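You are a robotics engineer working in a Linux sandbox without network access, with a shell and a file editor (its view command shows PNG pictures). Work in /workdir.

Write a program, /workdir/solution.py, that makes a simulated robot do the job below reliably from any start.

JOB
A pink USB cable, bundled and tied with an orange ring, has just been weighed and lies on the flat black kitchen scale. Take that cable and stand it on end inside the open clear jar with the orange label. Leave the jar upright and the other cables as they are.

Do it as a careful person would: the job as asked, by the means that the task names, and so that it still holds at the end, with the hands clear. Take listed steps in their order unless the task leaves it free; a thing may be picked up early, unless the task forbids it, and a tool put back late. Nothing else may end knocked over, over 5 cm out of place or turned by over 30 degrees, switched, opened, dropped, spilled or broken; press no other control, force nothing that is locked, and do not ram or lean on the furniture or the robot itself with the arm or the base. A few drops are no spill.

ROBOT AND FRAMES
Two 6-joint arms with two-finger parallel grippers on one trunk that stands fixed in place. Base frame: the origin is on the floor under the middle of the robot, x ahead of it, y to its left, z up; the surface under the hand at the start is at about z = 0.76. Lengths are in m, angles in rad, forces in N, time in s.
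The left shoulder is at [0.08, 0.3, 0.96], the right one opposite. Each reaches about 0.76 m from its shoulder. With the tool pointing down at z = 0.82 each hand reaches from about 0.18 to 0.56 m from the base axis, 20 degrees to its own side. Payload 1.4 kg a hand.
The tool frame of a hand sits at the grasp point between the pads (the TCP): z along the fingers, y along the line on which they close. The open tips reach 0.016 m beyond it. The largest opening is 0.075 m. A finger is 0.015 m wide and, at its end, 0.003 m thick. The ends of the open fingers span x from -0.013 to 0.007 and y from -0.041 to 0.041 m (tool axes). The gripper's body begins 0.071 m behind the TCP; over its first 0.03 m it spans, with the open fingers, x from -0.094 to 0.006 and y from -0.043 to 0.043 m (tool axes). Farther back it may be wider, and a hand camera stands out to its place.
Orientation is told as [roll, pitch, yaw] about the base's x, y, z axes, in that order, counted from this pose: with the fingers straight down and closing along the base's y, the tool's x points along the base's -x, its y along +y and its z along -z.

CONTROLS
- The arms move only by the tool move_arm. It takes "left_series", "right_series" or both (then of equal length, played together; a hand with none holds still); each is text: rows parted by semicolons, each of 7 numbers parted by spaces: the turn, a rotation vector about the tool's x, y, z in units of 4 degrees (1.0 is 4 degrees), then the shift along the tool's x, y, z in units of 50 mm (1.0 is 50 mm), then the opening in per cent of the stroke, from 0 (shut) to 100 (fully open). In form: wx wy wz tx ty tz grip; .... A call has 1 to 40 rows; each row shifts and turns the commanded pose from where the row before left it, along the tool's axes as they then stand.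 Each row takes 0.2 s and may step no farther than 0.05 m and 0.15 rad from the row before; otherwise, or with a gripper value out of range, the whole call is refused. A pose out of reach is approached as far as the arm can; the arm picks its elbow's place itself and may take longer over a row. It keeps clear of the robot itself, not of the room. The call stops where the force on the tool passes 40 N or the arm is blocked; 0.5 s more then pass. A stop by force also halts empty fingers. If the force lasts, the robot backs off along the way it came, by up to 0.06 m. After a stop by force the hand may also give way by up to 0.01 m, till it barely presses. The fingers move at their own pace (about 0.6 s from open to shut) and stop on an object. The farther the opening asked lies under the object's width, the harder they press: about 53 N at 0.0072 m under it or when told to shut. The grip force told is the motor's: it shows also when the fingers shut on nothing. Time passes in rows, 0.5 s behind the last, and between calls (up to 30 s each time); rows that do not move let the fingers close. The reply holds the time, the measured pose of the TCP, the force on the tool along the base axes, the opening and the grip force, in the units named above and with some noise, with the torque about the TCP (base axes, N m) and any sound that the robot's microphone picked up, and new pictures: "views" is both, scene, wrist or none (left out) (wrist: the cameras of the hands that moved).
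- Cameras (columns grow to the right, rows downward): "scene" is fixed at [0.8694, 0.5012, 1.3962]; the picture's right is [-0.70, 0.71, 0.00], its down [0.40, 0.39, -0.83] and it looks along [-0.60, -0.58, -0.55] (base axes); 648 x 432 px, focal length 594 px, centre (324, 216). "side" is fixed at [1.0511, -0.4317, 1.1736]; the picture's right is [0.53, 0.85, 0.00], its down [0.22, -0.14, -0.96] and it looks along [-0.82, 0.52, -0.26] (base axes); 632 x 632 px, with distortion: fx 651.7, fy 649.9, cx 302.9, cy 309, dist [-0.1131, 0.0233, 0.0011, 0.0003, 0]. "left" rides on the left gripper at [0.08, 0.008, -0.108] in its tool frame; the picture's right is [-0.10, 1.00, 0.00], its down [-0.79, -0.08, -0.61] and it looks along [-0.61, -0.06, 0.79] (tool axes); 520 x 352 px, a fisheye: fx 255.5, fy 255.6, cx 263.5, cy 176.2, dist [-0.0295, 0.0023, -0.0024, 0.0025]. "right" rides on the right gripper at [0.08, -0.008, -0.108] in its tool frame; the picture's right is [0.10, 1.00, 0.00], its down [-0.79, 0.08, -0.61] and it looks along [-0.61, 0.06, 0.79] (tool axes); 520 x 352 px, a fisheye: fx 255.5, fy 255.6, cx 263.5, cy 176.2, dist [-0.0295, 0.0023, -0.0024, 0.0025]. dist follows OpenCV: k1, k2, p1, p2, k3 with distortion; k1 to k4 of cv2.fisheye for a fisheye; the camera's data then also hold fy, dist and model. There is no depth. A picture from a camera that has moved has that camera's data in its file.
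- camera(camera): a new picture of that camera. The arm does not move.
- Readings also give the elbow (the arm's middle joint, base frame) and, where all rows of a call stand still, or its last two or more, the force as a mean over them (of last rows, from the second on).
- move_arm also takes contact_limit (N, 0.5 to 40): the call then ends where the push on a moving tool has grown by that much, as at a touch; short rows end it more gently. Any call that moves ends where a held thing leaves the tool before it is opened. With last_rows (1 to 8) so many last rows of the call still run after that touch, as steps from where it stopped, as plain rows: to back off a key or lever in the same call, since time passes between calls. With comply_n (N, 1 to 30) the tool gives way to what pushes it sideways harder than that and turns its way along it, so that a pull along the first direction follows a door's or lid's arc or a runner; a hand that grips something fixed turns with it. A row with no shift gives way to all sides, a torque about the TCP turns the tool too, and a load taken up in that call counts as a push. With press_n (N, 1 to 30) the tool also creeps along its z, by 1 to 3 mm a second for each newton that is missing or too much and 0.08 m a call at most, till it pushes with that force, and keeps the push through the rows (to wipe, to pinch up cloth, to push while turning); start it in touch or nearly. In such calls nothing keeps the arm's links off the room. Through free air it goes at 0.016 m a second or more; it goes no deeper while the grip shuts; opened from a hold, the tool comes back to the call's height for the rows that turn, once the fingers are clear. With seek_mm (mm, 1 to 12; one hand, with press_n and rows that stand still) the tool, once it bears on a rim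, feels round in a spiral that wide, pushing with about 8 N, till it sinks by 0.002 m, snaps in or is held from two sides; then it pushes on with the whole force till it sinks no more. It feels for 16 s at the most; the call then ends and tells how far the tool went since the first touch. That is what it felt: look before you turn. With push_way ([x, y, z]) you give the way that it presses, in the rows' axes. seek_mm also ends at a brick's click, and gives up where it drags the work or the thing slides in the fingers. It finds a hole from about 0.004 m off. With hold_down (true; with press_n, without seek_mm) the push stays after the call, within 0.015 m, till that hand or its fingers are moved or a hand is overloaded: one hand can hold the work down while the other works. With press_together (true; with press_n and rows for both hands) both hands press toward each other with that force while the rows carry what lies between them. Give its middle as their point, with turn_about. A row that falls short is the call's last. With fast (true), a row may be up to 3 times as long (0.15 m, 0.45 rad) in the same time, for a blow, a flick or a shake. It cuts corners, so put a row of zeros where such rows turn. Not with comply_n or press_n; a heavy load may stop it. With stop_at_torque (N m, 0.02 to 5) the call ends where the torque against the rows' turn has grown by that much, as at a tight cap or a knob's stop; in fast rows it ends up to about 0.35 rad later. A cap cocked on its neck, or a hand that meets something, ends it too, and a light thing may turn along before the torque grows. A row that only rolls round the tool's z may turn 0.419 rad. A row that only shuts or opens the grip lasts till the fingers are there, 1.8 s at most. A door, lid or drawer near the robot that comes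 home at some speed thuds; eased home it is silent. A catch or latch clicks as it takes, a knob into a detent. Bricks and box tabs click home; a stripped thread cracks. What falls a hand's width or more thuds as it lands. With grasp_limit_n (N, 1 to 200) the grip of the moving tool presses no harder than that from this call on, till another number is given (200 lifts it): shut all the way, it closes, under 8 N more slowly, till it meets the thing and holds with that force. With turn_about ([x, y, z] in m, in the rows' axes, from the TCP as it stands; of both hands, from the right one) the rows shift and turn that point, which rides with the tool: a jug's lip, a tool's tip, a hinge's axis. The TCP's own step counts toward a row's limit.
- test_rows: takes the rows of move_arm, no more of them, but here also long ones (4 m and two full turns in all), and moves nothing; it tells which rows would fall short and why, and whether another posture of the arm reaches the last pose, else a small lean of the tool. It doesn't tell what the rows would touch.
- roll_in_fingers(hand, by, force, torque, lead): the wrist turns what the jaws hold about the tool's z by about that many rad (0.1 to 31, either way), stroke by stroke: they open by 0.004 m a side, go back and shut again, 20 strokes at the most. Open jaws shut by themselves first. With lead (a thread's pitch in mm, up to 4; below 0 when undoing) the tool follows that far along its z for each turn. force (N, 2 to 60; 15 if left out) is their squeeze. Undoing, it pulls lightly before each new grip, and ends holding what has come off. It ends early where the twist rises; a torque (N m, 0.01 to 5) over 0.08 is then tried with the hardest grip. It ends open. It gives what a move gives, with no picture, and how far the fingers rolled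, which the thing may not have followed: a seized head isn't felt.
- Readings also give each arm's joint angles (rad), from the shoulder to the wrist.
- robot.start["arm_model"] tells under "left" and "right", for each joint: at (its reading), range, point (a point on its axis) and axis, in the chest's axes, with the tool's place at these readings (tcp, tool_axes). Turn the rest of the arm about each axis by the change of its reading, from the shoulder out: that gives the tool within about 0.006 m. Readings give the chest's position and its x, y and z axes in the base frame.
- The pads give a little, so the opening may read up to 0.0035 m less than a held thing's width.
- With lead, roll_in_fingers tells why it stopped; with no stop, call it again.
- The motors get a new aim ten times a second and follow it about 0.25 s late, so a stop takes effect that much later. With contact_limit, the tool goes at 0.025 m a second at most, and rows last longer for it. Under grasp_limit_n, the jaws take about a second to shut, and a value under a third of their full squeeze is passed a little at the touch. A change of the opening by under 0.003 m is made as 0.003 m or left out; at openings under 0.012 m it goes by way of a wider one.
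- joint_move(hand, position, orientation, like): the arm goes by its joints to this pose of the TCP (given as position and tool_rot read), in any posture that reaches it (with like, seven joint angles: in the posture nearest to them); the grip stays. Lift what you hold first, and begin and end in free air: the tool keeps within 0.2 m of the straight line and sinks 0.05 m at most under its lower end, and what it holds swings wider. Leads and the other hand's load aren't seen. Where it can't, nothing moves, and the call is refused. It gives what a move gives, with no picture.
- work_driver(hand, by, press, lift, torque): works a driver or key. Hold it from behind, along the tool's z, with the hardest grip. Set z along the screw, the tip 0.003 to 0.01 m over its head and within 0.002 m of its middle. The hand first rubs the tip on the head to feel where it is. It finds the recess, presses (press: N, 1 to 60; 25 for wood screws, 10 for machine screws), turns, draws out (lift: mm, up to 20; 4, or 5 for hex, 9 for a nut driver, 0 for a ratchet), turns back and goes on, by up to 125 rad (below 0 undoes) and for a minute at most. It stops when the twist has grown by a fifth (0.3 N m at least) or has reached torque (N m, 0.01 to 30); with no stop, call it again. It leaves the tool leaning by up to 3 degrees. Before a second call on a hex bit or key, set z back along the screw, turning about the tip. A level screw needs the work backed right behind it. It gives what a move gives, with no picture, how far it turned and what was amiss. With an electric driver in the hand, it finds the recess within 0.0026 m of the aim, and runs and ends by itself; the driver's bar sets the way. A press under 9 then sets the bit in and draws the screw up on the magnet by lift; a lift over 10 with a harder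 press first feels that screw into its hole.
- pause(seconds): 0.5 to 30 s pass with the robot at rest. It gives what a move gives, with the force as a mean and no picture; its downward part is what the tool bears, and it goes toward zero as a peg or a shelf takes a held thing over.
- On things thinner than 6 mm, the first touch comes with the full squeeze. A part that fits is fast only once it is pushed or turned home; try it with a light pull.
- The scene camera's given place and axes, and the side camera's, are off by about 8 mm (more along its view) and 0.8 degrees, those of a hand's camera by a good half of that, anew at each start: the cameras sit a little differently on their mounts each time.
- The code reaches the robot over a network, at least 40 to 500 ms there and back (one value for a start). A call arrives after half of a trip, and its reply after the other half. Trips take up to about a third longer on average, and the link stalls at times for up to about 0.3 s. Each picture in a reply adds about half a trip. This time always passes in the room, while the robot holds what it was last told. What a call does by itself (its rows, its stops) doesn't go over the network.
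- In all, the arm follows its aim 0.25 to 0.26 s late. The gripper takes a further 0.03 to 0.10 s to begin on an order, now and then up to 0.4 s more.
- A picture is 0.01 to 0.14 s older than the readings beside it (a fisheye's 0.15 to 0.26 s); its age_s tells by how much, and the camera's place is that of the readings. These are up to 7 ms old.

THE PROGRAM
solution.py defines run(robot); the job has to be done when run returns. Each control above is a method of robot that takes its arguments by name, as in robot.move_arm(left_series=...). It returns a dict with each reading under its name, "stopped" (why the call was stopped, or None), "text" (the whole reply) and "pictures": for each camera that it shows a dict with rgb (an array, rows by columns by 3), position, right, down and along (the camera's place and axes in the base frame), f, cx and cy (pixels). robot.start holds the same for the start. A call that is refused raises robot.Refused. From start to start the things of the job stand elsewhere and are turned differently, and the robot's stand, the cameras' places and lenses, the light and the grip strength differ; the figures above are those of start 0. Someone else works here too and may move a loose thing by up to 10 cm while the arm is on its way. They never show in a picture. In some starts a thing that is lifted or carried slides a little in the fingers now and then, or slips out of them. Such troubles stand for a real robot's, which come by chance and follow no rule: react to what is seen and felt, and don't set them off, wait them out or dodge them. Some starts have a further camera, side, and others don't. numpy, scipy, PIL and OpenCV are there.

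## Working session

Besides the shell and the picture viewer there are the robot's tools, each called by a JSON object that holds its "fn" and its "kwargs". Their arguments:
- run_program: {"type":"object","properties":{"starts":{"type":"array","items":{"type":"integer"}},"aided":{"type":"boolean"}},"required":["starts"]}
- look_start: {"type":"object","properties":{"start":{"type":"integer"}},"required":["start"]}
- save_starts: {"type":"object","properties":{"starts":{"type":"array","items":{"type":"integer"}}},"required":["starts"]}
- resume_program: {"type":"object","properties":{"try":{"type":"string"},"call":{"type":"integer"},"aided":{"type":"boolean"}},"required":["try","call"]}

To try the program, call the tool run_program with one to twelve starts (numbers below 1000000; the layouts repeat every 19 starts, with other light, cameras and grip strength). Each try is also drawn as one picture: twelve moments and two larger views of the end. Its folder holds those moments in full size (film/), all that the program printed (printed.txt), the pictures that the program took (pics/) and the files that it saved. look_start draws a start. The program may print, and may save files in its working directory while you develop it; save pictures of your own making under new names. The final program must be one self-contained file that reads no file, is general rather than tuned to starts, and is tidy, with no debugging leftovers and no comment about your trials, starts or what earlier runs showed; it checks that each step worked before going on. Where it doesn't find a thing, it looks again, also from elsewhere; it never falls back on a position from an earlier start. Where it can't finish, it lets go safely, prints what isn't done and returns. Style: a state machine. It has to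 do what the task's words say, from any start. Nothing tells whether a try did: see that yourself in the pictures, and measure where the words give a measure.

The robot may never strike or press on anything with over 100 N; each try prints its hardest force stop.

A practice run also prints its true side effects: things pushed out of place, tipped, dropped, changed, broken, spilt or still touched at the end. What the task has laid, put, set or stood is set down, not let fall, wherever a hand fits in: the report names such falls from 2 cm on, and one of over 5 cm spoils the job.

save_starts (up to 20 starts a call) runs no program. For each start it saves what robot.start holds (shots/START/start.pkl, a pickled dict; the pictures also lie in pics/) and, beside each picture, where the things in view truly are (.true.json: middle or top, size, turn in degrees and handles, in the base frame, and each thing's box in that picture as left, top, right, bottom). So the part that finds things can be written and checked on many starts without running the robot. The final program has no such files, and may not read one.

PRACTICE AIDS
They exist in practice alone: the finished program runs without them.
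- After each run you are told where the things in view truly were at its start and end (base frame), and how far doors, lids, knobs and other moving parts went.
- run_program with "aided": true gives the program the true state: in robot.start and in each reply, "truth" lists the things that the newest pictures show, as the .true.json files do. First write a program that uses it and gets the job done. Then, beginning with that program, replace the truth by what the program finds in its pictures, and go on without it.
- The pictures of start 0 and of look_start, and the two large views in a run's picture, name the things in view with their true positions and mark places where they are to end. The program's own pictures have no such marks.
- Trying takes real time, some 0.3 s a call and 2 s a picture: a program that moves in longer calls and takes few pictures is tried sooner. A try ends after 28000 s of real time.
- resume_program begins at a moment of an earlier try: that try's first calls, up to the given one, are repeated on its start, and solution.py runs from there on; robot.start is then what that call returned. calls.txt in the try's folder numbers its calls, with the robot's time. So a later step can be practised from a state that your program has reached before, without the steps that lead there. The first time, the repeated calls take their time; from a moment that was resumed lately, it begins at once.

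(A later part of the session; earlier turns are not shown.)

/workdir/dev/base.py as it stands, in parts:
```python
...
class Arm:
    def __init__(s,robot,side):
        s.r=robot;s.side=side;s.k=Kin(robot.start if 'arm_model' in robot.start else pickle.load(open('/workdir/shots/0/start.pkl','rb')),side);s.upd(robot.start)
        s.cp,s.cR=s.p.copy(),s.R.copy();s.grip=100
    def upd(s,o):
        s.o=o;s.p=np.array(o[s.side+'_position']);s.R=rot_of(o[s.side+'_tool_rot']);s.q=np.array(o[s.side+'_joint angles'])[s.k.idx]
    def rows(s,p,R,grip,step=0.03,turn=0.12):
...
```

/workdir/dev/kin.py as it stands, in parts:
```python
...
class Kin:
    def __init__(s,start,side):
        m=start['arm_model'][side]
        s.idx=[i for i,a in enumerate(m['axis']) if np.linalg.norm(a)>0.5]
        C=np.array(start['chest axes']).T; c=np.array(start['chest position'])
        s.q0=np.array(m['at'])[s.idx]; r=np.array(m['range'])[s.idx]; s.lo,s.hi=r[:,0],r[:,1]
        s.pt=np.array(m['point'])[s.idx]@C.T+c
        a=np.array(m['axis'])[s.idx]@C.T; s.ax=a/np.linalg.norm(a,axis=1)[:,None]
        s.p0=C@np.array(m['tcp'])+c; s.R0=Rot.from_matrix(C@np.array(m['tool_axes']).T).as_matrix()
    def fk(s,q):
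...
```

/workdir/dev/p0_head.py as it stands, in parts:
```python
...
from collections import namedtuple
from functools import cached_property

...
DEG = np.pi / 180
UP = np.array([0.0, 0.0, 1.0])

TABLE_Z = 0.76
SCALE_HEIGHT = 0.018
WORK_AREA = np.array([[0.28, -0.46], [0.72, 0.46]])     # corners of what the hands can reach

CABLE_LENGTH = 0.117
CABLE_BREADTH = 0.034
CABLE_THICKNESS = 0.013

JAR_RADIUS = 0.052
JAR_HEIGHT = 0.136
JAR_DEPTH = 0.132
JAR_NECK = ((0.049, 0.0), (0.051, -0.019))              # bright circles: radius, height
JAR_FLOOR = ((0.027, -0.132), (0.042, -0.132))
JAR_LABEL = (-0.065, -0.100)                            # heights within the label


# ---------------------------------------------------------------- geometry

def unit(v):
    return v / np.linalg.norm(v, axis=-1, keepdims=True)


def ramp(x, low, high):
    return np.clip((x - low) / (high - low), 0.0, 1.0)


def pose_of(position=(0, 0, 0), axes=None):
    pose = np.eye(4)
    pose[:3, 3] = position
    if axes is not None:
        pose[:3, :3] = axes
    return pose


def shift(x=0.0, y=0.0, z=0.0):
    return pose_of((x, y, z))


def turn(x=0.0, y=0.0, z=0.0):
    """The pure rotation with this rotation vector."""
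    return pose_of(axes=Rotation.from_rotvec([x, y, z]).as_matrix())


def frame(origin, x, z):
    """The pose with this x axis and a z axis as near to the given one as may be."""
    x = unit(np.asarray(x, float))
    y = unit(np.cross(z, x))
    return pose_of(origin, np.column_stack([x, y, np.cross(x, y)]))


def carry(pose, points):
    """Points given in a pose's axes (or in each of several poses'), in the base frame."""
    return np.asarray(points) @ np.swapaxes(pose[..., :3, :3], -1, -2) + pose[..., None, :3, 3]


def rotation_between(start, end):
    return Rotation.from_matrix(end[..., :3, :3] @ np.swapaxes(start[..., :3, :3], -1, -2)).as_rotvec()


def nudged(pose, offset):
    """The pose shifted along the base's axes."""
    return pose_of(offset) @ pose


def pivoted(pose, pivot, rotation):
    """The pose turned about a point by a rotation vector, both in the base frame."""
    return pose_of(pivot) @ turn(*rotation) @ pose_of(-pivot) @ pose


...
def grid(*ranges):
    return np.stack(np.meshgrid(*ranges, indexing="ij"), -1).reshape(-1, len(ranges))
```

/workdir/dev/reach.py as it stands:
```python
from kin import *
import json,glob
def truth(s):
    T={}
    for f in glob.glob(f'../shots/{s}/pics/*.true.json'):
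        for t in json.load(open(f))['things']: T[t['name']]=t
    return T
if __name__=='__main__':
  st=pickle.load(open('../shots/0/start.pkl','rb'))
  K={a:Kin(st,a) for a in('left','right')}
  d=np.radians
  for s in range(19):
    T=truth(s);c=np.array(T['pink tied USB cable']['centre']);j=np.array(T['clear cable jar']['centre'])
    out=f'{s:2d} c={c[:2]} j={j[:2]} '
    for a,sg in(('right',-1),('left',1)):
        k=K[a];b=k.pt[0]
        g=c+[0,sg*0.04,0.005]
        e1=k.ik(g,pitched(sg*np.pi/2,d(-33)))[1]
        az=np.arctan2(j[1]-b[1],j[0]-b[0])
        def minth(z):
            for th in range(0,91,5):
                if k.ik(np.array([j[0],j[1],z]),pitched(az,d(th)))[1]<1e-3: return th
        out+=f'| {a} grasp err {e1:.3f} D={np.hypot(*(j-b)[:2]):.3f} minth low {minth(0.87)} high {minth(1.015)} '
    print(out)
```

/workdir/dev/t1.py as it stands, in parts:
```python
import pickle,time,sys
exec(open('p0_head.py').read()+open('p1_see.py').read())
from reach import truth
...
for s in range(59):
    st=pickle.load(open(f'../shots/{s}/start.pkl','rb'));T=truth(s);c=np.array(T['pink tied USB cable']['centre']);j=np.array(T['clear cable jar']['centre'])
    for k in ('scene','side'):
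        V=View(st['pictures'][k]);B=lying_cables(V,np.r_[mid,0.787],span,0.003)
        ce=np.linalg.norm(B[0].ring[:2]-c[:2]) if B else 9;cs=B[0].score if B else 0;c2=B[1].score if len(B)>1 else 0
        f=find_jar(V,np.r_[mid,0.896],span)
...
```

```bash
cd /workdir/dev && sed -i 's/B\[0\].ring\[:2\]/B[0][0][:2,3]/; s/B\[0\].score/B[0][1]/; s/B\[1\].score/B[1][1]/' t1.py && python3 t1.py
cat > p2_arm.py <<'E'


# ---------------------------------------------------------------- the arms

class Setback(Exception):
    """A step did not come out as planned."""


def pitched(heading, pitch):
    """The tool's axes when it points toward a heading, pitched up from straight down."""
    return turn(z=heading) @ turn(y=np.pi - pitch)


class Arm:
    """One arm: its readings, its kinematics and its moves.

    Every move is told as a step from the measured pose, so that the next one
    makes up for what the soft joints left over.
    """

    def __init__(self, robot, side, readings):
        self.robot, self.side, self.readings = robot, side, readings
        model = robot.start["arm_model"][side]
        chest = pose_of(robot.start["chest position"], np.transpose(robot.start["chest axes"]))
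        self.joints = np.linalg.norm(model["axis"], axis=1) > 0.5
        self.zero = np.array(model["at"])[self.joints]
        self.points = carry(chest, np.array(model["point"])[self.joints])
        self.axes = unit(np.array(model["axis"])[self.joints]) @ chest[:3, :3].T
        self.tool = chest @ frame(model["tcp"], model["tool_axes"][0], model["tool_axes"][2])
        self.low, self.high = np.array(model["range"])[self.joints].T
        upper_arm, forearm = unit(np.diff(self.points[1:4], axis=0))
        self.low[2] = self.zero[2] - np.arccos(upper_arm @ forearm) + LEAST_ELBOW_BEND
        self.opening = self.gap
        self.held = None        # the cable's pose in the tool frame
        self.trail = []         # poses by which to back out of a tight spot, innermost last

    @property
    def pose(self):
        turned = Rotation.from_euler("xyz", self.readings[f"{self.side}_tool_rot"]).as_matrix()
        return pose_of(self.readings[f"{self.side}_position"], turned * [-1, 1, -1])

    @property
    def angles(self):
        return np.array(self.readings[f"{self.side}_joint angles"])[self.joints]

    @property
    def gap(self):
        return self.readings[f"{self.side}_finger_gap"]

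    def heading(self, point):
        x, y = point[:2] - self.points[0, :2]
        return np.arctan2(y, x)

    def lookout(self, ahead, inward, heading, pitch):
        """A pose from which the hand's camera overlooks the table."""
        way = -np.sign(self.points[0, 1])
        return nudged(pitched(way * heading, pitch), (ahead, self.points[0, 1] + way * inward, LOOKOUT_Z))

    def forward(self, angles):
        """For each row of angles: the tool's pose, a point on each joint's axis, and the axes."""
        pose = np.tile(np.eye(4), (len(angles), 1, 1))
        points, axes = [], []
        for point, axis, angle in zip(self.points, self.axes, (angles - self.zero).T):
            points.append(carry(pose, [point])[:, 0])
            axes.append(pose[:, :3, :3] @ axis)
            step = np.tile(np.eye(4), (len(angles), 1, 1))
            step[:, :3, :3] = Rotation.from_rotvec(angle[:, None] * axis).as_matrix()
            step[:, :3, 3] = point - step[:, :3, :3] @ point
            pose = pose @ step
        return pose @ self.tool, np.stack(points, 1), np.stack(axes, 1)

    def solve(self, poses):
        """Joint angles for each pose, and their room to the nearest limit (negative: out of reach)."""
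        poses = np.reshape(poses, (-1, 4, 4))
        angles = np.tile((self.low + self.high) / 2, (len(poses), 1))
        for _ in range(30):
            tool, points, axes = self.forward(angles)
            error = np.hstack([poses[:, :3, 3] - tool[:, :3, 3], 0.2 * rotation_between(tool, poses)])
            effect = np.dstack([np.cross(axes, tool[:, None, :3, 3] - points), 0.2 * axes])
            step = np.linalg.solve(effect @ effect.swapaxes(1, 2) + 3e-4 * np.eye(6), effect @ error[..., None])[..., 0]
            step *= 0.5 / np.maximum(np.abs(step).max(1, keepdims=True), 0.5)
            angles = np.clip(angles + step, self.low, self.high)
        miss = np.linalg.norm(error, axis=1)
        return angles, np.where(miss < 0.001, np.minimum(angles - self.low, self.high - angles).min(1), -10 * miss)

    def within_reach(self, pose, pivot):
        """The pose, pitched outward about a point by as little as brings it within reach."""
        across = pitched(self.heading(pivot), 0.0)[:3, 1]
        poses = np.array([pivoted(pose, pivot, -across * extra) for extra in np.arange(0, 31, 2) * DEG])
        return poses[np.argmax(np.minimum(self.solve(poses)[1], JOINT_ROOM))]

    def spheres(self, angles, held=None):
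        """Spheres (x, y, z, radius) round the forearm, the hand and what it holds, for each row of angles."""
        tool, points, _ = self.forward(np.reshape(angles, (-1, 6)))
        hand = HAND_SPHERES
        if held is not None:
            cable = carry(held, np.outer(np.linspace(-0.042, 0.042, 4), [1, 0, 0]))
            hand = np.vstack([hand, np.column_stack([cable, np.full(4, CABLE_BREADTH / 2)])])
        centres = np.hstack([np.linspace(points[:, 2], points[:, 3], 5, axis=1), points[:, 4:5], carry(tool, hand[:, :3])])
        radii = np.r_[np.full(6, 0.045), hand[:, 3]]
        return np.dstack([centres, np.broadcast_to(radii, centres.shape[:2])])

    def play(self, rows, **options):
        """Run rows of rotation vector and shift, with the opening last asked for."""
        rows = np.column_stack([rows / np.repeat([4 * DEG, 0.05], 3),
                                np.full(len(rows), min(100 * self.opening / FULL_OPENING, 100))])
        for part in np.array_split(rows, -(-len(rows) // 40)):
            series = "; ".join(" ".join(f"{value:.5f}" for value in row) for row in part)
            self.readings.update(self.robot.move_arm(**{f"{self.side}_series": series}, views="none", **options))
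            if self.readings["stopped"]:
                raise Setback(f"the {self.side} arm was stopped: {self.readings['stopped']}")
        if self.held is not None and self.gap < EMPTY_GAP:
            raise Setback(f"the cable has slipped out of the {self.side} hand")

    def follow(self, poses):
        """Move through close-set poses, of which the first is the present one."""
        steps = np.linalg.inv(poses[:-1]) @ poses[1:]
        rows = np.hstack([Rotation.from_matrix(steps[:, :3, :3]).as_rotvec(), steps[:, :3, 3]])
        self.play(np.vstack([rows, np.zeros(6)]))

    def sweep(self, path):
        """Move along a path of joint angles."""
        poses = self.forward(path)[0]
        effort = np.maximum(np.linalg.norm(np.diff(poses[:, :3, 3], axis=0), axis=1) / 0.03,
                            np.linalg.norm(rotation_between(poses[:-1], poses[1:]), axis=1) / 0.1)
        progress = np.r_[0, np.cumsum(effort + 1e-6)]
        marks = np.linspace(0, progress[-1], int(progress[-1]) + 2)
        self.follow(self.forward(np.column_stack([np.interp(marks, progress, joint) for joint in path.T]))[0])

    def glide(self, goal, tolerance=0.004, stride=0.015):
        """Move straight to a pose, then make up for the lag."""
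        for attempt in range(4):
            start = self.pose
            offset, rotation = goal[:3, 3] - start[:3, 3], rotation_between(start, goal)
            if attempt and np.linalg.norm(offset) < tolerance:
                return
            count = int(max(np.linalg.norm(offset) / stride, np.linalg.norm(rotation) / 0.08)) + 2
            self.follow(np.array([nudged(pivoted(start, start[:3, 3], part * rotation), part * offset)
                                  for part in np.linspace(0, 1, count)]))
        if np.linalg.norm(goal[:3, 3] - self.pose[:3, 3]) > tolerance + 0.012:
            raise Setback(f"the {self.side} hand does not get where it is sent")

    def feel_down(self, depth):
        """Sink gently by about this depth; tells whether the hand came to rest on something before."""
        goal = self.pose[2, 3] - depth
        while self.pose[2, 3] > goal:
            before = self.pose
            count = int(np.clip((before[2, 3] - goal) / CREEP_PER_ROW, 4, 12))
            self.play(np.zeros((count, 6)), press_n=2, push_way=(-before[2, :3]).tolist())
            if before[2, 3] - self.pose[2, 3] < 0.0015:
                return True
        return False

    def ease_off(self):
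        """Take the push off what the hand rests on."""
        self.follow(np.array([self.pose, nudged(self.pose, 0.004 * UP)]))

    def grip(self, opening):
        self.opening = opening
        if opening > 0:
            self.held = None
        self.play(np.zeros((3, 6)))

    def back_out(self):
        while self.trail:
            self.glide(self.trail.pop(), tolerance=0.012)


# ---------------------------------------------------------------- keeping clear

def room_to_jar(spheres, jar):
    beside = np.linalg.norm(spheres[..., :2] - jar[:2, 3], axis=-1) - JAR_RADIUS
    above = spheres[..., 2] - jar[2, 3]
    outside = np.hypot(np.maximum(beside, 0), np.maximum(above, 0))
    return (outside + np.minimum(np.maximum(beside, above), 0) - spheres[..., 3]).min(-1)


def room_to_table(spheres):
    """Room to the low things on the table, and to the tall ones beyond the work area."""
    return (np.minimum(spheres[..., 2] - SCALE_Z, WORK_AREA[1, 0] + 0.05 - spheres[..., 0]) - spheres[..., 3]).min(-1)


def room_between(first, second):
    distances = np.linalg.norm(first[:, :, None, :3] - second[:, None, :, :3], axis=-1)
    return (distances - first[:, :, None, 3] - second[:, None, :, 3]).min((1, 2))


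def shortfall(value, wanted):
    return np.maximum(wanted - value, 0)


def plan_swing(arm, goal, other, jar):
    """A short arc of joint angles to a pose that keeps clear of the jar, the table and the other arm."""
    (end,), (room,) = arm.solve(goal)
    if room < -0.05:
        raise Setback(f"a pose is out of the {arm.side} arm's reach")
    bows = np.random.default_rng(0).normal(size=(160, 6)) * np.linspace(0, 0.6, 160)[:, None]
    part = np.linspace(0, 1, 30)[:, None]
    paths = np.clip(arm.angles + part * (end - arm.angles) + 4 * part * (1 - part) * bows[:, None],
                    np.minimum(arm.low, arm.angles), np.maximum(arm.high, arm.angles))
    spheres = arm.spheres(paths, arm.held)
    rooms = np.minimum(room_to_table(spheres), room_between(spheres, other.spheres(other.angles, other.held)))
    if jar is not None:
        rooms = np.minimum(rooms, room_to_jar(spheres, jar))
    rooms = rooms.reshape(len(paths), -1)
    lengths = np.linalg.norm(np.diff(paths, axis=1), axis=2).sum(1)
    best = np.argmin(lengths + 60 * shortfall(rooms, SWING_ROOM).max(1) + 120 * shortfall(rooms, SWING_ROOM).mean(1))
    if rooms[best].min() < min(rooms[best, 0], rooms[best, -1], 0.01) - 0.005:
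        raise Setback(f"the {arm.side} arm finds no clear way")
    return paths[best]


# ---------------------------------------------------------------- choosing grips

def waist_grip(tilt, roll):
    """The cable's pose in a hand that holds it by the ring, leaning back by tilt and sideways by roll."""
    return shift(z=TIP_LENGTH - CABLE_THICKNESS / 2) @ turn(y=-tilt) @ turn(x=np.pi + roll)


def end_grip(pitch):
    """The cable's pose in a hand that pinches its first end flat: it hangs upright at this pitch."""
    along = np.array([np.sin(pitch), 0, np.cos(pitch)])
    return frame(along * (CABLE_LENGTH / 2 - END_GRIP_DEPTH), along, (0, 1, 0))


def hover_pose(arm, grasp):
    heading = arm.heading(grasp[:3, 3])
    return nudged(grasp, (-0.02 * np.cos(heading), -0.02 * np.sin(heading), HOVER_HEIGHT))


def hanging_pose(arm, held, jar, foot_height, back=0.0):
    """The pose that hangs the cable over the jar's middle, or back from it, its foot this high over the rim."""
    pitch = np.clip(np.arctan2(held[0, 0], held[2, 0]), HANGING_PITCHES[0] - 10 * DEG, HANGING_PITCHES[-1])
    heading = arm.heading(jar[:3, 3])
    ahead = FINGER_OFFSET * (pitch - HANGING_PITCHES[0]) - back
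    pose = nudged(pitched(heading, pitch), jar[:3, 3] + (ahead * np.cos(heading), ahead * np.sin(heading), 0))
    foot = carry(pose @ held, [[CABLE_LENGTH / 2, 0, 0]])[0]
    rise = (jar[2, 3] + foot_height - foot[2]) * UP
    pivot = foot if foot_height > 0 else np.r_[foot[:2], min(foot[2] - foot_height, pose[2, 3])]
    return arm.within_reach(nudged(pose, rise), pivot + rise)


def can_place(arm, held, jar):
    """Whether the arm can stand the cable on the jar's floor, holding it so."""
    if carry(held, [[CABLE_LENGTH / 2, 0, 0]])[0] @ held[:3, 0] < LEAST_FREE_LENGTH:
        return False
    pose = hanging_pose(arm, held, jar, -JAR_DEPTH)
    return (pose @ held)[2, 0] < -np.cos(GREATEST_LEAN) and arm.solve(pose)[1][0] > 0


def taking_grip(arm, jar):
    """The end grip with which this arm can place the cable, if it can at all."""
    grips = [end_grip(pitch) for pitch in HANGING_PITCHES]
    return next((grip for grip in grips if can_place(arm, grip, jar)), grips[0])


def choose_pick(arms, cable, jar):
    """The arm and the waist grip for a lying cable, and the cable's pose with its x toward the hand's camera."""
    leans = grid(np.array([15, 25, 5, 32, -8]) * DEG, np.array([0, -7, 7, -14, 14, -22, 22]) * DEG)
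    grips = np.array([waist_grip(*lean) for lean in leans])
    options = []
    for arm, other in (arms, arms[::-1]):
        takes_longer = not can_place(other, taking_grip(other, jar), jar)
        for lying in (cable, cable @ turn(z=np.pi)):
            grasps = lying @ np.linalg.inv(grips)
            angles, room = arm.solve(grasps)
            room = np.minimum(room, arm.solve([hover_pose(arm, grasp) for grasp in grasps])[1])
            clear = room_to_jar(arm.spheres(angles), jar)
            costs = (np.abs(leans[:, 0] - 15 * DEG) + 3 * np.abs(leans[:, 1]) + takes_longer
                     + 0.05 * np.abs(angles - arm.angles).sum(1) + 5 * shortfall(room, 2 * JOINT_ROOM)
                     + 30 * shortfall(clear, SWING_ROOM) + np.where((room > 0) & (clear > -0.005), 0, np.inf))
            options.append((costs.min(), arm, grips[costs.argmin()], lying))
    cost, *choice = min(options, key=lambda option: option[0])
    if not np.isfinite(cost):
        raise Setback("no hand can get at the cable")
    return choice


def choose_meeting(giver, taker, grip, spot, jar):
    """The giver's pose for the hand-over near a spot, and the taker's pose in the cable's frame.

    The taker gets the free end.  Both arms should be far from their limits and
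    clear of everything, and the taker's camera should not face the lamps.
    """
    random = np.random.default_rng(0)
    options = []
    for flip in (turn(z=np.pi), turn(y=np.pi)):
        taking = flip @ np.linalg.inv(grip)
        places = np.tile(spot, (700, 1))
        turns = Rotation.from_quat(random.normal(size=(700, 4)))
        for spread in (1.0, 0.6, 0.3, 0.15):
            cables = np.tile(np.eye(4), (len(places), 1, 1))
            cables[:, :3, 3], cables[:, :3, :3] = places, turns.as_matrix()
            gives, takes = cables @ np.linalg.inv(giver.held), cables @ taking
            costs = np.linalg.norm((places - spot) / MEETING_LEEWAY, axis=1) ** 2
            costs += 2 * shortfall(-(takes[:, :3, :3] @ CAMERA_WAY)[:, 2], 0.4)
            bodies = []
            for arm, poses in ((giver, gives), (taker, takes), (taker, takes @ shift(z=-TAKING_STANDOFFS[0]))):
                angles, room = arm.solve(poses)
                spheres = arm.spheres(angles, giver.held if arm is giver else None)
                clear = np.minimum(room_to_jar(spheres, jar), room_to_table(spheres))
                costs += (8 * shortfall(room, 25 * DEG) + 100 * shortfall(clear, SWING_ROOM + 0.01)
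                          + 0.1 * np.abs(angles - arm.angles).sum(1) + 10 * ((room < 0) | (clear < 0)))
                bodies.append(spheres[:, :-len(HAND_SPHERES)])
            costs += 100 * shortfall(room_between(bodies[0][:, :6], bodies[1]), SWING_ROOM)
            elite = np.repeat(np.argsort(costs)[:10], 25)
            best = costs[elite[0]], gives[elite[0]], taking
            noise = spread * random.normal(size=(len(elite), 6)) * (np.arange(len(elite)) % 25 > 0)[:, None]
            places, turns = places[elite] + 0.03 * noise[:, :3], Rotation.from_rotvec(0.25 * noise[:, 3:]) * turns[elite]
        options.append(best)
    cost, *choice = min(options, key=lambda option: option[0])
    if cost > 10:
        raise Setback("the hands find no place to meet")
    return choice
E
python3 - <<'E'
s=open('/workdir/dev/p0_head.py').read()
a=s.index('TABLE_Z =');b=s.index('# ---------------------------------------------------------------- geometry')
s=s[:a]+'''TABLE_Z = 0.76
SCALE_Z = TABLE_Z + 0.018
WORK_AREA = np.array([[0.28, -0.46], [0.72, 0.46]])     # corners of what the hands can reach

CABLE_LENGTH = 0.117
CABLE_BREADTH = 0.034
CABLE_THICKNESS = 0.013

JAR_RADIUS = 0.052
JAR_HEIGHT = 0.136
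JAR_DEPTH = 0.132
JAR_NECK = ((0.049, 0.0), (0.051, -0.019))              # bright circles: radius, height
JAR_FLOOR = ((0.027, -0.132), (0.042, -0.132))
JAR_LABEL = (-0.065, -0.100)                            # heights within the label

FULL_OPENING = 0.075
EMPTY_GAP = 0.004
TIP_LENGTH = 0.016                                      # from the TCP to the finger tips
CAMERA_WAY = np.array([-0.61, 0.0, 0.79])               # in the tool frame
HAND_SPHERES = np.array([                               # x, y, z in the tool frame, radius
    [-0.003, -0.012, 0.0, 0.018], [-0.003, 0.012, 0.0, 0.018],
    [-0.02, -0.02, -0.035, 0.027], [-0.02, 0.02, -0.035, 0.027],
    [-0.02, -0.025, -0.075, 0.03], [-0.02, 0.025, -0.075, 0.03],
    [-0.068, -0.02, -0.078, 0.028], [-0.068, 0.02, -0.078, 0.028],
    [-0.043, 0.0, -0.12, 0.04], [-0.043, 0.0, -0.167, 0.05],
    [0.03, 0.0, -0.115, 0.015], [0.08, 0.0, -0.108, 0.022]])
LEAST_ELBOW_BEND = 14 * DEG
JOINT_ROOM = 6 * DEG
SWING_ROOM = 0.035
CREEP_PER_ROW = 0.0035

LOOKOUT_Z = 1.04
LOOKOUTS = ((0.37, 0.03, 30 * DEG, 35 * DEG),           # ahead, inward, heading inward, pitch
            (0.36, 0.10, 15 * DEG, 5 * DEG),
            (0.44, -0.04, 55 * DEG, 40 * DEG))
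HOVER_HEIGHT = 0.075
MEETING_Z = 0.93
MEETING_LEEWAY = np.array([0.05, 0.15, 0.08])
TAKING_STANDOFFS = (0.085, 0.05, 0.0)
END_GRIP_DEPTH = 0.02                                   # from the cable's end to the TCP
LEAST_FREE_LENGTH = 0.078                               # from the TCP to the cable's foot
HANGING_PITCHES = np.array([25, 35, 45]) * DEG          # at the first, the fingers' wedge is upright
FINGER_OFFSET = 0.05                                    # how far the wedge moves off, per rad of pitch
GREATEST_LEAN = 9 * DEG


'''+s[b:]
s=s.replace("from functools import","from enum import Enum, auto\nfrom functools import")
open('/workdir/dev/p0_head.py','w').write(s)
E
cat > t4.py <<'E'
import pickle,time,sys,types
exec(open('p0_head.py').read()+open('p1_see.py').read()+open('p2_arm.py').read())
from reach import truth
np.set_printoptions(precision=3,suppress=True,linewidth=200)
def put(arm,q):
    P=arm.forward(q[None])[0][0];a=np.zeros(7);a[arm.joints]=q
    arm.readings.update({arm.side+'_position':P[:3,3],arm.side+'_tool_rot':Rotation.from_matrix(P[:3,:3]*[-1,1,-1]).as_euler('xyz'),arm.side+'_joint angles':a})
def sw(a,g,o,jar):
    p=plan_swing(a,g,o,jar);S=a.spheres(p,a.held);put(a,p[-1])
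    return f"[{a.side[0]} j{room_to_jar(S,jar).min():.3f} t{room_to_table(S).min():.3f} o{room_between(S,o.spheres(o.angles,o.held)).min():.3f} L{np.linalg.norm(np.diff(p,axis=0),axis=1).sum():.1f}]"
def sim(s,c,j,yaw=np.pi/2):
    st=pickle.load(open(f'../shots/{s}/start.pkl','rb'));rd=dict(st);rb=types.SimpleNamespace(start=st)
    arms=[Arm(rb,k,rd) for k in('left','right')];jar=pose_of([j[0],j[1],0.896]);cable=pose_of(c)@turn(z=yaw)
    for a in arms: put(a,a.solve(a.lookout(*LOOKOUTS[0]))[0][0])
    t0=time.time();g,grip,lying=choose_pick(arms,cable,jar);t=arms[g is arms[0]];gr=lying@np.linalg.inv(grip)
    out=f"{s} {g.side} tilt {np.degrees(np.arcsin(grip[2,0])):.0f} roll {np.degrees(np.arcsin(grip[1,2])):.0f} x{lying[:2,0].round()} room {np.degrees(g.solve(gr)[1][0]):.0f} "+sw(g,hover_pose(g,gr),t,jar);g.held=grip
    for n in range(3):
        eg=taking_grip(t,jar);give,taking=choose_meeting(g,t,eg,np.array([c[0]-0.03,c[1]+0.03,MEETING_Z]),jar);C=give@g.held
        out+=f"\n   beta {np.degrees(np.arcsin(eg[0,0])):.0f} at {C[:3,3]} ax {C[:3,0]} n {C[:3,2]} q {np.degrees(g.solve(give)[0][0]).round()} {np.degrees(t.solve(C@taking)[0][0]).round()} "+sw(g,give,t,jar)+sw(t,C@taking@shift(z=-TAKING_STANDOFFS[0]),g,jar)
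        put(t,t.solve(C@taking)[0][0]);t.held=eg;g.held=None;put(g,g.solve(give@shift(z=-0.06))[0][0]);out+=sw(g,g.lookout(*LOOKOUTS[0]),t,jar);g,t=t,g
        if can_place(g,g.held,jar): break
    out+="\n   "+sw(g,hanging_pose(g,g.held,jar,0.03,0.04),t,jar)
    for h in(0.02,-0.02,-0.07,-0.132):
        P=hanging_pose(g,g.held,jar,h);out+=f" lean {np.degrees(np.arccos(min(1,-(P@g.held)[2,0]))):.0f}/{np.degrees(g.solve(P)[1][0]):.0f}"
    return out+f" {time.time()-t0:.1f}s"
if __name__=='__main__':
  for s in range(19):
    T=truth(s);print(sim(s,np.array(T['pink tied USB cable']['centre']),T['clear cable jar']['centre']))
E
python3 t4.py
```

```text
0.26718451815136407
cable ok [[0.548 0.001 0.   ]
 [0.788 0.004 0.   ]
 [1.044 0.011 0.434]
 [1.063 0.024 0.583]
 [1.066 0.03  0.637]]
cable bad [[15.     1.     0.783  0.044  0.38 ]
 [26.     1.     0.627  0.358  0.617]
 [44.     0.     0.937  0.043  0.402]]
jar ok [[0.256 0.001 0.016]
 [0.318 0.003 0.072]
 [0.55  0.012 0.227]
 [0.794 0.028 0.371]
 [0.882 0.035 0.477]]
jar bad [[ 0.     1.     0.     9.     0.   ]
 [ 5.     1.     0.     9.     0.   ]
 [ 8.     1.     0.     9.     0.   ]
 [ 9.     1.     0.     9.     0.   ]
 [10.     1.     0.     9.     0.   ]
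 [11.     1.     0.     9.     0.   ]
 [12.     1.     0.     9.     0.   ]
 [16.     1.     0.     9.     0.   ]
 [18.     1.     0.     9.     0.   ]
 [20.     1.     0.     9.     0.   ]
 [23.     1.     0.     9.     0.   ]
 [24.     1.     0.     9.     0.   ]
 [25.     1.     0.     9.     0.   ]
 [26.     1.     0.378  0.061  0.521]
 [33.     0.     0.     9.     0.   ]
 [33.     1.     0.     9.     0.   ]
 [36.     1.     0.     9.     0.   ]
 [37.     1.     0.     9.     0.   ]
 [39.     1.     0.     9.     0.   ]
 [43.     1.     0.     9.     0.   ]
 [45.     1.     0.     9.     0.   ]
 [46.     1.     0.     9.     0.   ]
 [48.     1.     0.     9.     0.   ]
 [51.     1.     0.     9.     0.   ]
 [52.     1.     0.     9.     0.   ]
 [56.     1.     0.     9.     0.   ]]
0 right tilt 15 roll -0 x[0. 1.] room 20 [r j0.260 t0.072 o0.343 L2.4]
   beta 25 at [ 0.488 -0.142  0.902] ax [0.035 0.702 0.712] n [ 0.053 -0.712  0.7  ] q [-2. 49. 81. 59. 30. 84.] [36. 43. 71. 20. 74. 56.] [r j0.240 t0.059 o0.350 L0.9][l j0.117 t0.183 o0.048 L1.8][r j0.342 t0.109 o0.033 L2.3]
   [l j0.030 t0.077 o0.156 L1.4] lean 0/18 lean 0/29 lean 0/41 lean 0/54 1.7s
1 right tilt 15 roll -0 x[0. 1.] room 20 [r j0.149 t0.072 o0.343 L2.4]
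   beta 25 at [ 0.476 -0.11   0.931] ax [0.021 0.685 0.728] n [ 0.089 -0.726  0.681] q [ 2. 44. 83. 59. 28. 88.] [35. 35. 77. 23. 75. 55.] [r j0.094 t0.065 o0.331 L0.8][l j0.102 t0.214 o0.048 L1.7][r j0.194 t0.133 o0.033 L2.3]
   [l j0.030 t0.105 o0.170 L1.3] lean 0/23 lean 0/33 lean 0/44 lean 0/57 1.6s
2 right tilt 15 roll -0 x[0. 1.] room 15 [r j0.226 t0.072 o0.319 L2.7]
   beta 25 at [ 0.526 -0.076  0.917] ax [-0.02   0.703  0.711] n [ 0.106 -0.706  0.7  ] q [ 6. 58. 59. 65. 30. 92.] [28. 40. 74. 21. 71. 53.] [r j0.189 t0.063 o0.322 L0.9][l j0.110 t0.197 o0.048 L1.6][r j0.290 t0.123 o0.033 L2.6]
   [l j0.030 t0.092 o0.210 L1.3] lean 0/24 lean 0/34 lean 0/45 lean 0/58 1.6s
3 right tilt 15 roll -0 x[0. 1.] room 12 [r j0.133 t0.072 o0.290 L2.4]
   beta 25 at [ 0.427 -0.059  0.934] ax [-0.082  0.669  0.739] n [ 0.183 -0.719  0.671] q [10. 40. 90. 56. 27. 87.] [ 35.  17. 103.  15.  81.  61.] [r j0.085 t0.065 o0.270 L0.9][l j0.111 t0.219 o0.048 L1.7][r j0.170 t0.134 o0.033 L2.2]
   [l j0.030 t0.108 o0.193 L1.6] lean 0/20 lean 0/31 lean 0/42 lean 0/55 1.5s
4 right tilt 15 roll -0 x[0. 1.] room 20 [r j0.188 t0.072 o0.343 L2.4]
   beta 25 at [ 0.483 -0.126  0.941] ax [0.115 0.695 0.71 ] n [ 0.094 -0.719  0.688] q [-0. 44. 81. 63. 29. 91.] [34. 44. 61. 35. 69. 54.] [r j0.149 t0.065 o0.346 L0.8][l j0.121 t0.225 o0.048 L1.7][r j0.255 t0.145 o0.033 L2.3]
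   [l j0.030 t0.117 o0.159 L1.3] lean 0/26 lean 0/36 lean 0/47 lean 0/60 1.6s
5 right tilt 15 roll -0 x[0. 1.] room 20 [r j0.138 t0.072 o0.343 L2.4]
   beta 25 at [ 0.491 -0.127  0.923] ax [0.035 0.705 0.709] n [ 0.024 -0.71   0.704] q [-0. 44. 84. 54. 30. 90.] [35. 41. 72. 22. 72. 53.] [r j0.092 t0.064 o0.350 L0.8][l j0.093 t0.202 o0.048 L1.7][r j0.197 t0.130 o0.033 L2.3]
   [l j0.030 t0.098 o0.168 L1.3] lean 0/18 lean 0/29 lean 0/41 lean 0/54 1.6s
6 right tilt 15 roll -0 x[0. 1.] room 20 [r j0.252 t0.072 o0.343 L2.4]
   beta 25 at [ 0.488 -0.142  0.902] ax [0.035 0.702 0.712] n [ 0.053 -0.712  0.7  ] q [-2. 49. 81. 59. 30. 84.] [36. 43. 71. 20. 74. 56.] [r j0.232 t0.059 o0.350 L0.9][l j0.113 t0.183 o0.048 L1.8][r j0.334 t0.109 o0.033 L2.3]
   [l j0.030 t0.077 o0.156 L1.4] lean 0/19 lean 0/30 lean 0/41 lean 0/54 1.6s
7 right tilt 15 roll -0 x[0. 1.] room 26 [r j0.151 t0.072 o0.381 L2.3]
   beta 25 at [ 0.487 -0.169  0.93 ] ax [0.07  0.671 0.738] n [-0.041 -0.737  0.675] q [-6. 42. 88. 55. 28. 86.] [38. 50. 53. 32. 74. 51.] [r j0.104 t0.065 o0.390 L0.9][l j0.105 t0.213 o0.048 L1.8][r j0.198 t0.131 o0.033 L2.2]
   [l j0.030 t0.104 o0.131 L1.3] lean 0/23 lean 0/33 lean 0/44 lean 0/57 1.6s
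8 right tilt 15 roll -0 x[0. 1.] room 20 [r j0.252 t0.072 o0.343 L2.4]
   beta 25 at [ 0.483 -0.126  0.941] ax [0.115 0.695 0.71 ] n [ 0.094 -0.719  0.688] q [-0. 44. 81. 63. 29. 91.] [34. 44. 61. 35. 69. 54.] [r j0.220 t0.065 o0.346 L0.8][l j0.127 t0.225 o0.048 L1.7][r j0.324 t0.145 o0.033 L2.3]
   [l j0.029 t0.117 o0.160 L1.4] lean 0/28 lean 0/37 lean 0/48 lean 0/62 1.6s
9 right tilt 15 roll -0 x[0. 1.] room 21 [r j0.116 t0.072 o0.354 L2.6]
   beta 25 at [ 0.506 -0.122  0.917] ax [0.079 0.711 0.698] n [ 0.09  -0.703  0.706] q [ 1. 51. 73. 63. 30. 90.] [32. 46. 63. 28. 69. 54.] [r j0.066 t0.063 o0.355 L0.9][l j0.094 t0.199 o0.048 L1.7][r j0.164 t0.125 o0.033 L2.4]
   [l j0.029 t0.093 o0.173 L1.3] lean 10/8 lean 8/14 lean 4/11 lean 0/12 1.6s
10 right tilt 15 roll -0 x[0. 1.] room 21 [r j0.271 t0.072 o0.354 L2.6]
   beta 25 at [ 0.525 -0.131  0.919] ax [-0.038  0.811  0.584] n [-0.049 -0.585  0.809] q [ 1. 47. 73. 56. 39. 91.] [32. 43. 79.  2. 67. 55.] [r j0.247 t0.065 o0.366 L0.8][l j0.106 t0.179 o0.048 L1.8][r j0.343 t0.152 o0.033 L2.3]
   [l j0.030 t0.099 o0.185 L1.6] lean 0/20 lean 0/31 lean 0/42 lean 0/55 1.8s
11 right tilt 15 roll -0 x[0. 1.] room 15 [r j0.172 t0.072 o0.319 L2.7]
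   beta 25 at [ 0.521 -0.145  0.917] ax [0.035 0.699 0.714] n [ 0.007 -0.715  0.699] q [-2. 52. 72. 61. 29. 87.] [34. 51. 55. 28. 72. 52.] [r j0.155 t0.063 o0.329 L1.0][l j0.118 t0.197 o0.048 L1.8][r j0.302 t0.124 o0.033 L2.4]
   [l j0.030 t0.092 o0.158 L1.3] lean 4/17 lean 0/16 lean 0/32 lean 0/43 1.7s
12 right tilt 15 roll -0 x[0. 1.] room 20 [r j0.184 t0.072 o0.343 L2.4]
   beta 25 at [ 0.478 -0.111  0.924] ax [0.097 0.689 0.718] n [ 0.129 -0.724  0.677] q [ 2. 46. 81. 61. 28. 90.] [33. 40. 70. 30. 71. 56.] [r j0.140 t0.064 o0.336 L0.8][l j0.112 t0.209 o0.048 L1.7][r j0.234 t0.125 o0.033 L2.3]
   [l j0.030 t0.099 o0.171 L1.3] lean 0/7 lean 0/26 lean 0/38 lean 0/50 1.6s
13 right tilt 15 roll -0 x[0. 1.] room 14 [r j0.210 t0.072 o0.303 L2.5]
   beta 25 at [ 0.48  -0.026  0.918] ax [-0.022  0.68   0.733] n [ 0.233 -0.71   0.665] q [13. 55. 67. 63. 27. 94.] [26. 27. 92. 20. 73. 56.] [r j0.137 t0.063 o0.259 L0.9][l j0.104 t0.204 o0.048 L1.5][r j0.222 t0.116 o0.033 L2.6]
   [l j0.029 t0.092 o0.237 L1.3] lean 0/26 lean 0/35 lean 0/46 lean 0/59 1.7s
14 right tilt 15 roll -0 x[0. 1.] room 21 [r j0.260 t0.072 o0.354 L2.6]
   beta 25 at [ 0.542 -0.145  0.899] ax [0.009 0.749 0.662] n [-0.077 -0.66   0.748] q [-2. 52. 73. 50. 34. 93.] [32. 53. 60. 16. 68. 50.] [r j0.242 t0.060 o0.369 L0.9][l j0.102 t0.169 o0.048 L1.8][r j0.340 t0.116 o0.033 L2.4]
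   [l j0.030 t0.076 o0.181 L1.5] lean 0/25 lean 0/35 lean 0/46 lean 0/59 1.7s
15 right tilt 15 roll -0 x[0. 1.] room 20 [r j0.198 t0.072 o0.342 L2.4]
   beta 25 at [ 0.488 -0.121  0.955] ax [0.064 0.722 0.689] n [ 0.058 -0.692  0.719] q [ 1. 41. 80. 62. 31. 92.] [33. 39. 67. 29. 70. 54.] [r j0.161 t0.065 o0.338 L0.8][l j0.124 t0.234 o0.048 L1.7][r j0.266 t0.166 o0.033 L2.3]
   [l j0.030 t0.131 o0.163 L1.3] lean 0/26 lean 0/36 lean 0/47 lean 0/60 1.7s
16 right tilt 15 roll -0 x[0. 1.] room 20 [r j0.204 t0.072 o0.343 L2.4]
   beta 25 at [ 0.49  -0.121  0.917] ax [0.045 0.771 0.635] n [ 0.077 -0.637  0.767] q [ 1. 45. 79. 60. 35. 91.] [33. 39. 79. 13. 68. 58.] [r j0.165 t0.065 o0.347 L0.7][l j0.092 t0.189 o0.048 L1.7][r j0.258 t0.139 o0.033 L2.3]
   [l j0.030 t0.095 o0.180 L1.5] lean 0/29 lean 0/38 lean 0/49 lean 0/63 1.7s
17 right tilt 15 roll -0 x[-0. -1.] room 30 [r j0.063 t0.072 o0.300 L1.4]
   beta 25 at [ 0.446 -0.16   0.92 ] ax [0.048 0.721 0.691] n [ 0.073 -0.693  0.717] q [-5. 40. 91. 63. 32. 79.] [40. 37. 79. 17. 76. 60.] [r j0.063 t0.035 o0.300 L2.9][l j0.086 t0.199 o0.048 L1.8][r j0.180 t0.130 o0.033 L2.1]
   [l j0.030 t0.096 o0.130 L1.4] lean 0/19 lean 0/30 lean 0/41 lean 0/54 1.6s
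18 right tilt 15 roll -0 x[0. 1.] room 12 [r j0.174 t0.072 o0.290 L2.4]
   beta 25 at [ 0.427 -0.059  0.934] ax [-0.082  0.669  0.739] n [ 0.183 -0.719  0.671] q [10. 41. 90. 56. 27. 87.] [ 35.  17. 103.  15.  81.  61.] [r j0.124 t0.065 o0.270 L0.9][l j0.105 t0.219 o0.048 L1.7][r j0.219 t0.134 o0.033 L2.2]
   [l j0.030 t0.108 o0.195 L1.4] lean 0/29 lean 0/38 lean 0/49 lean 0/63 1.5s
```

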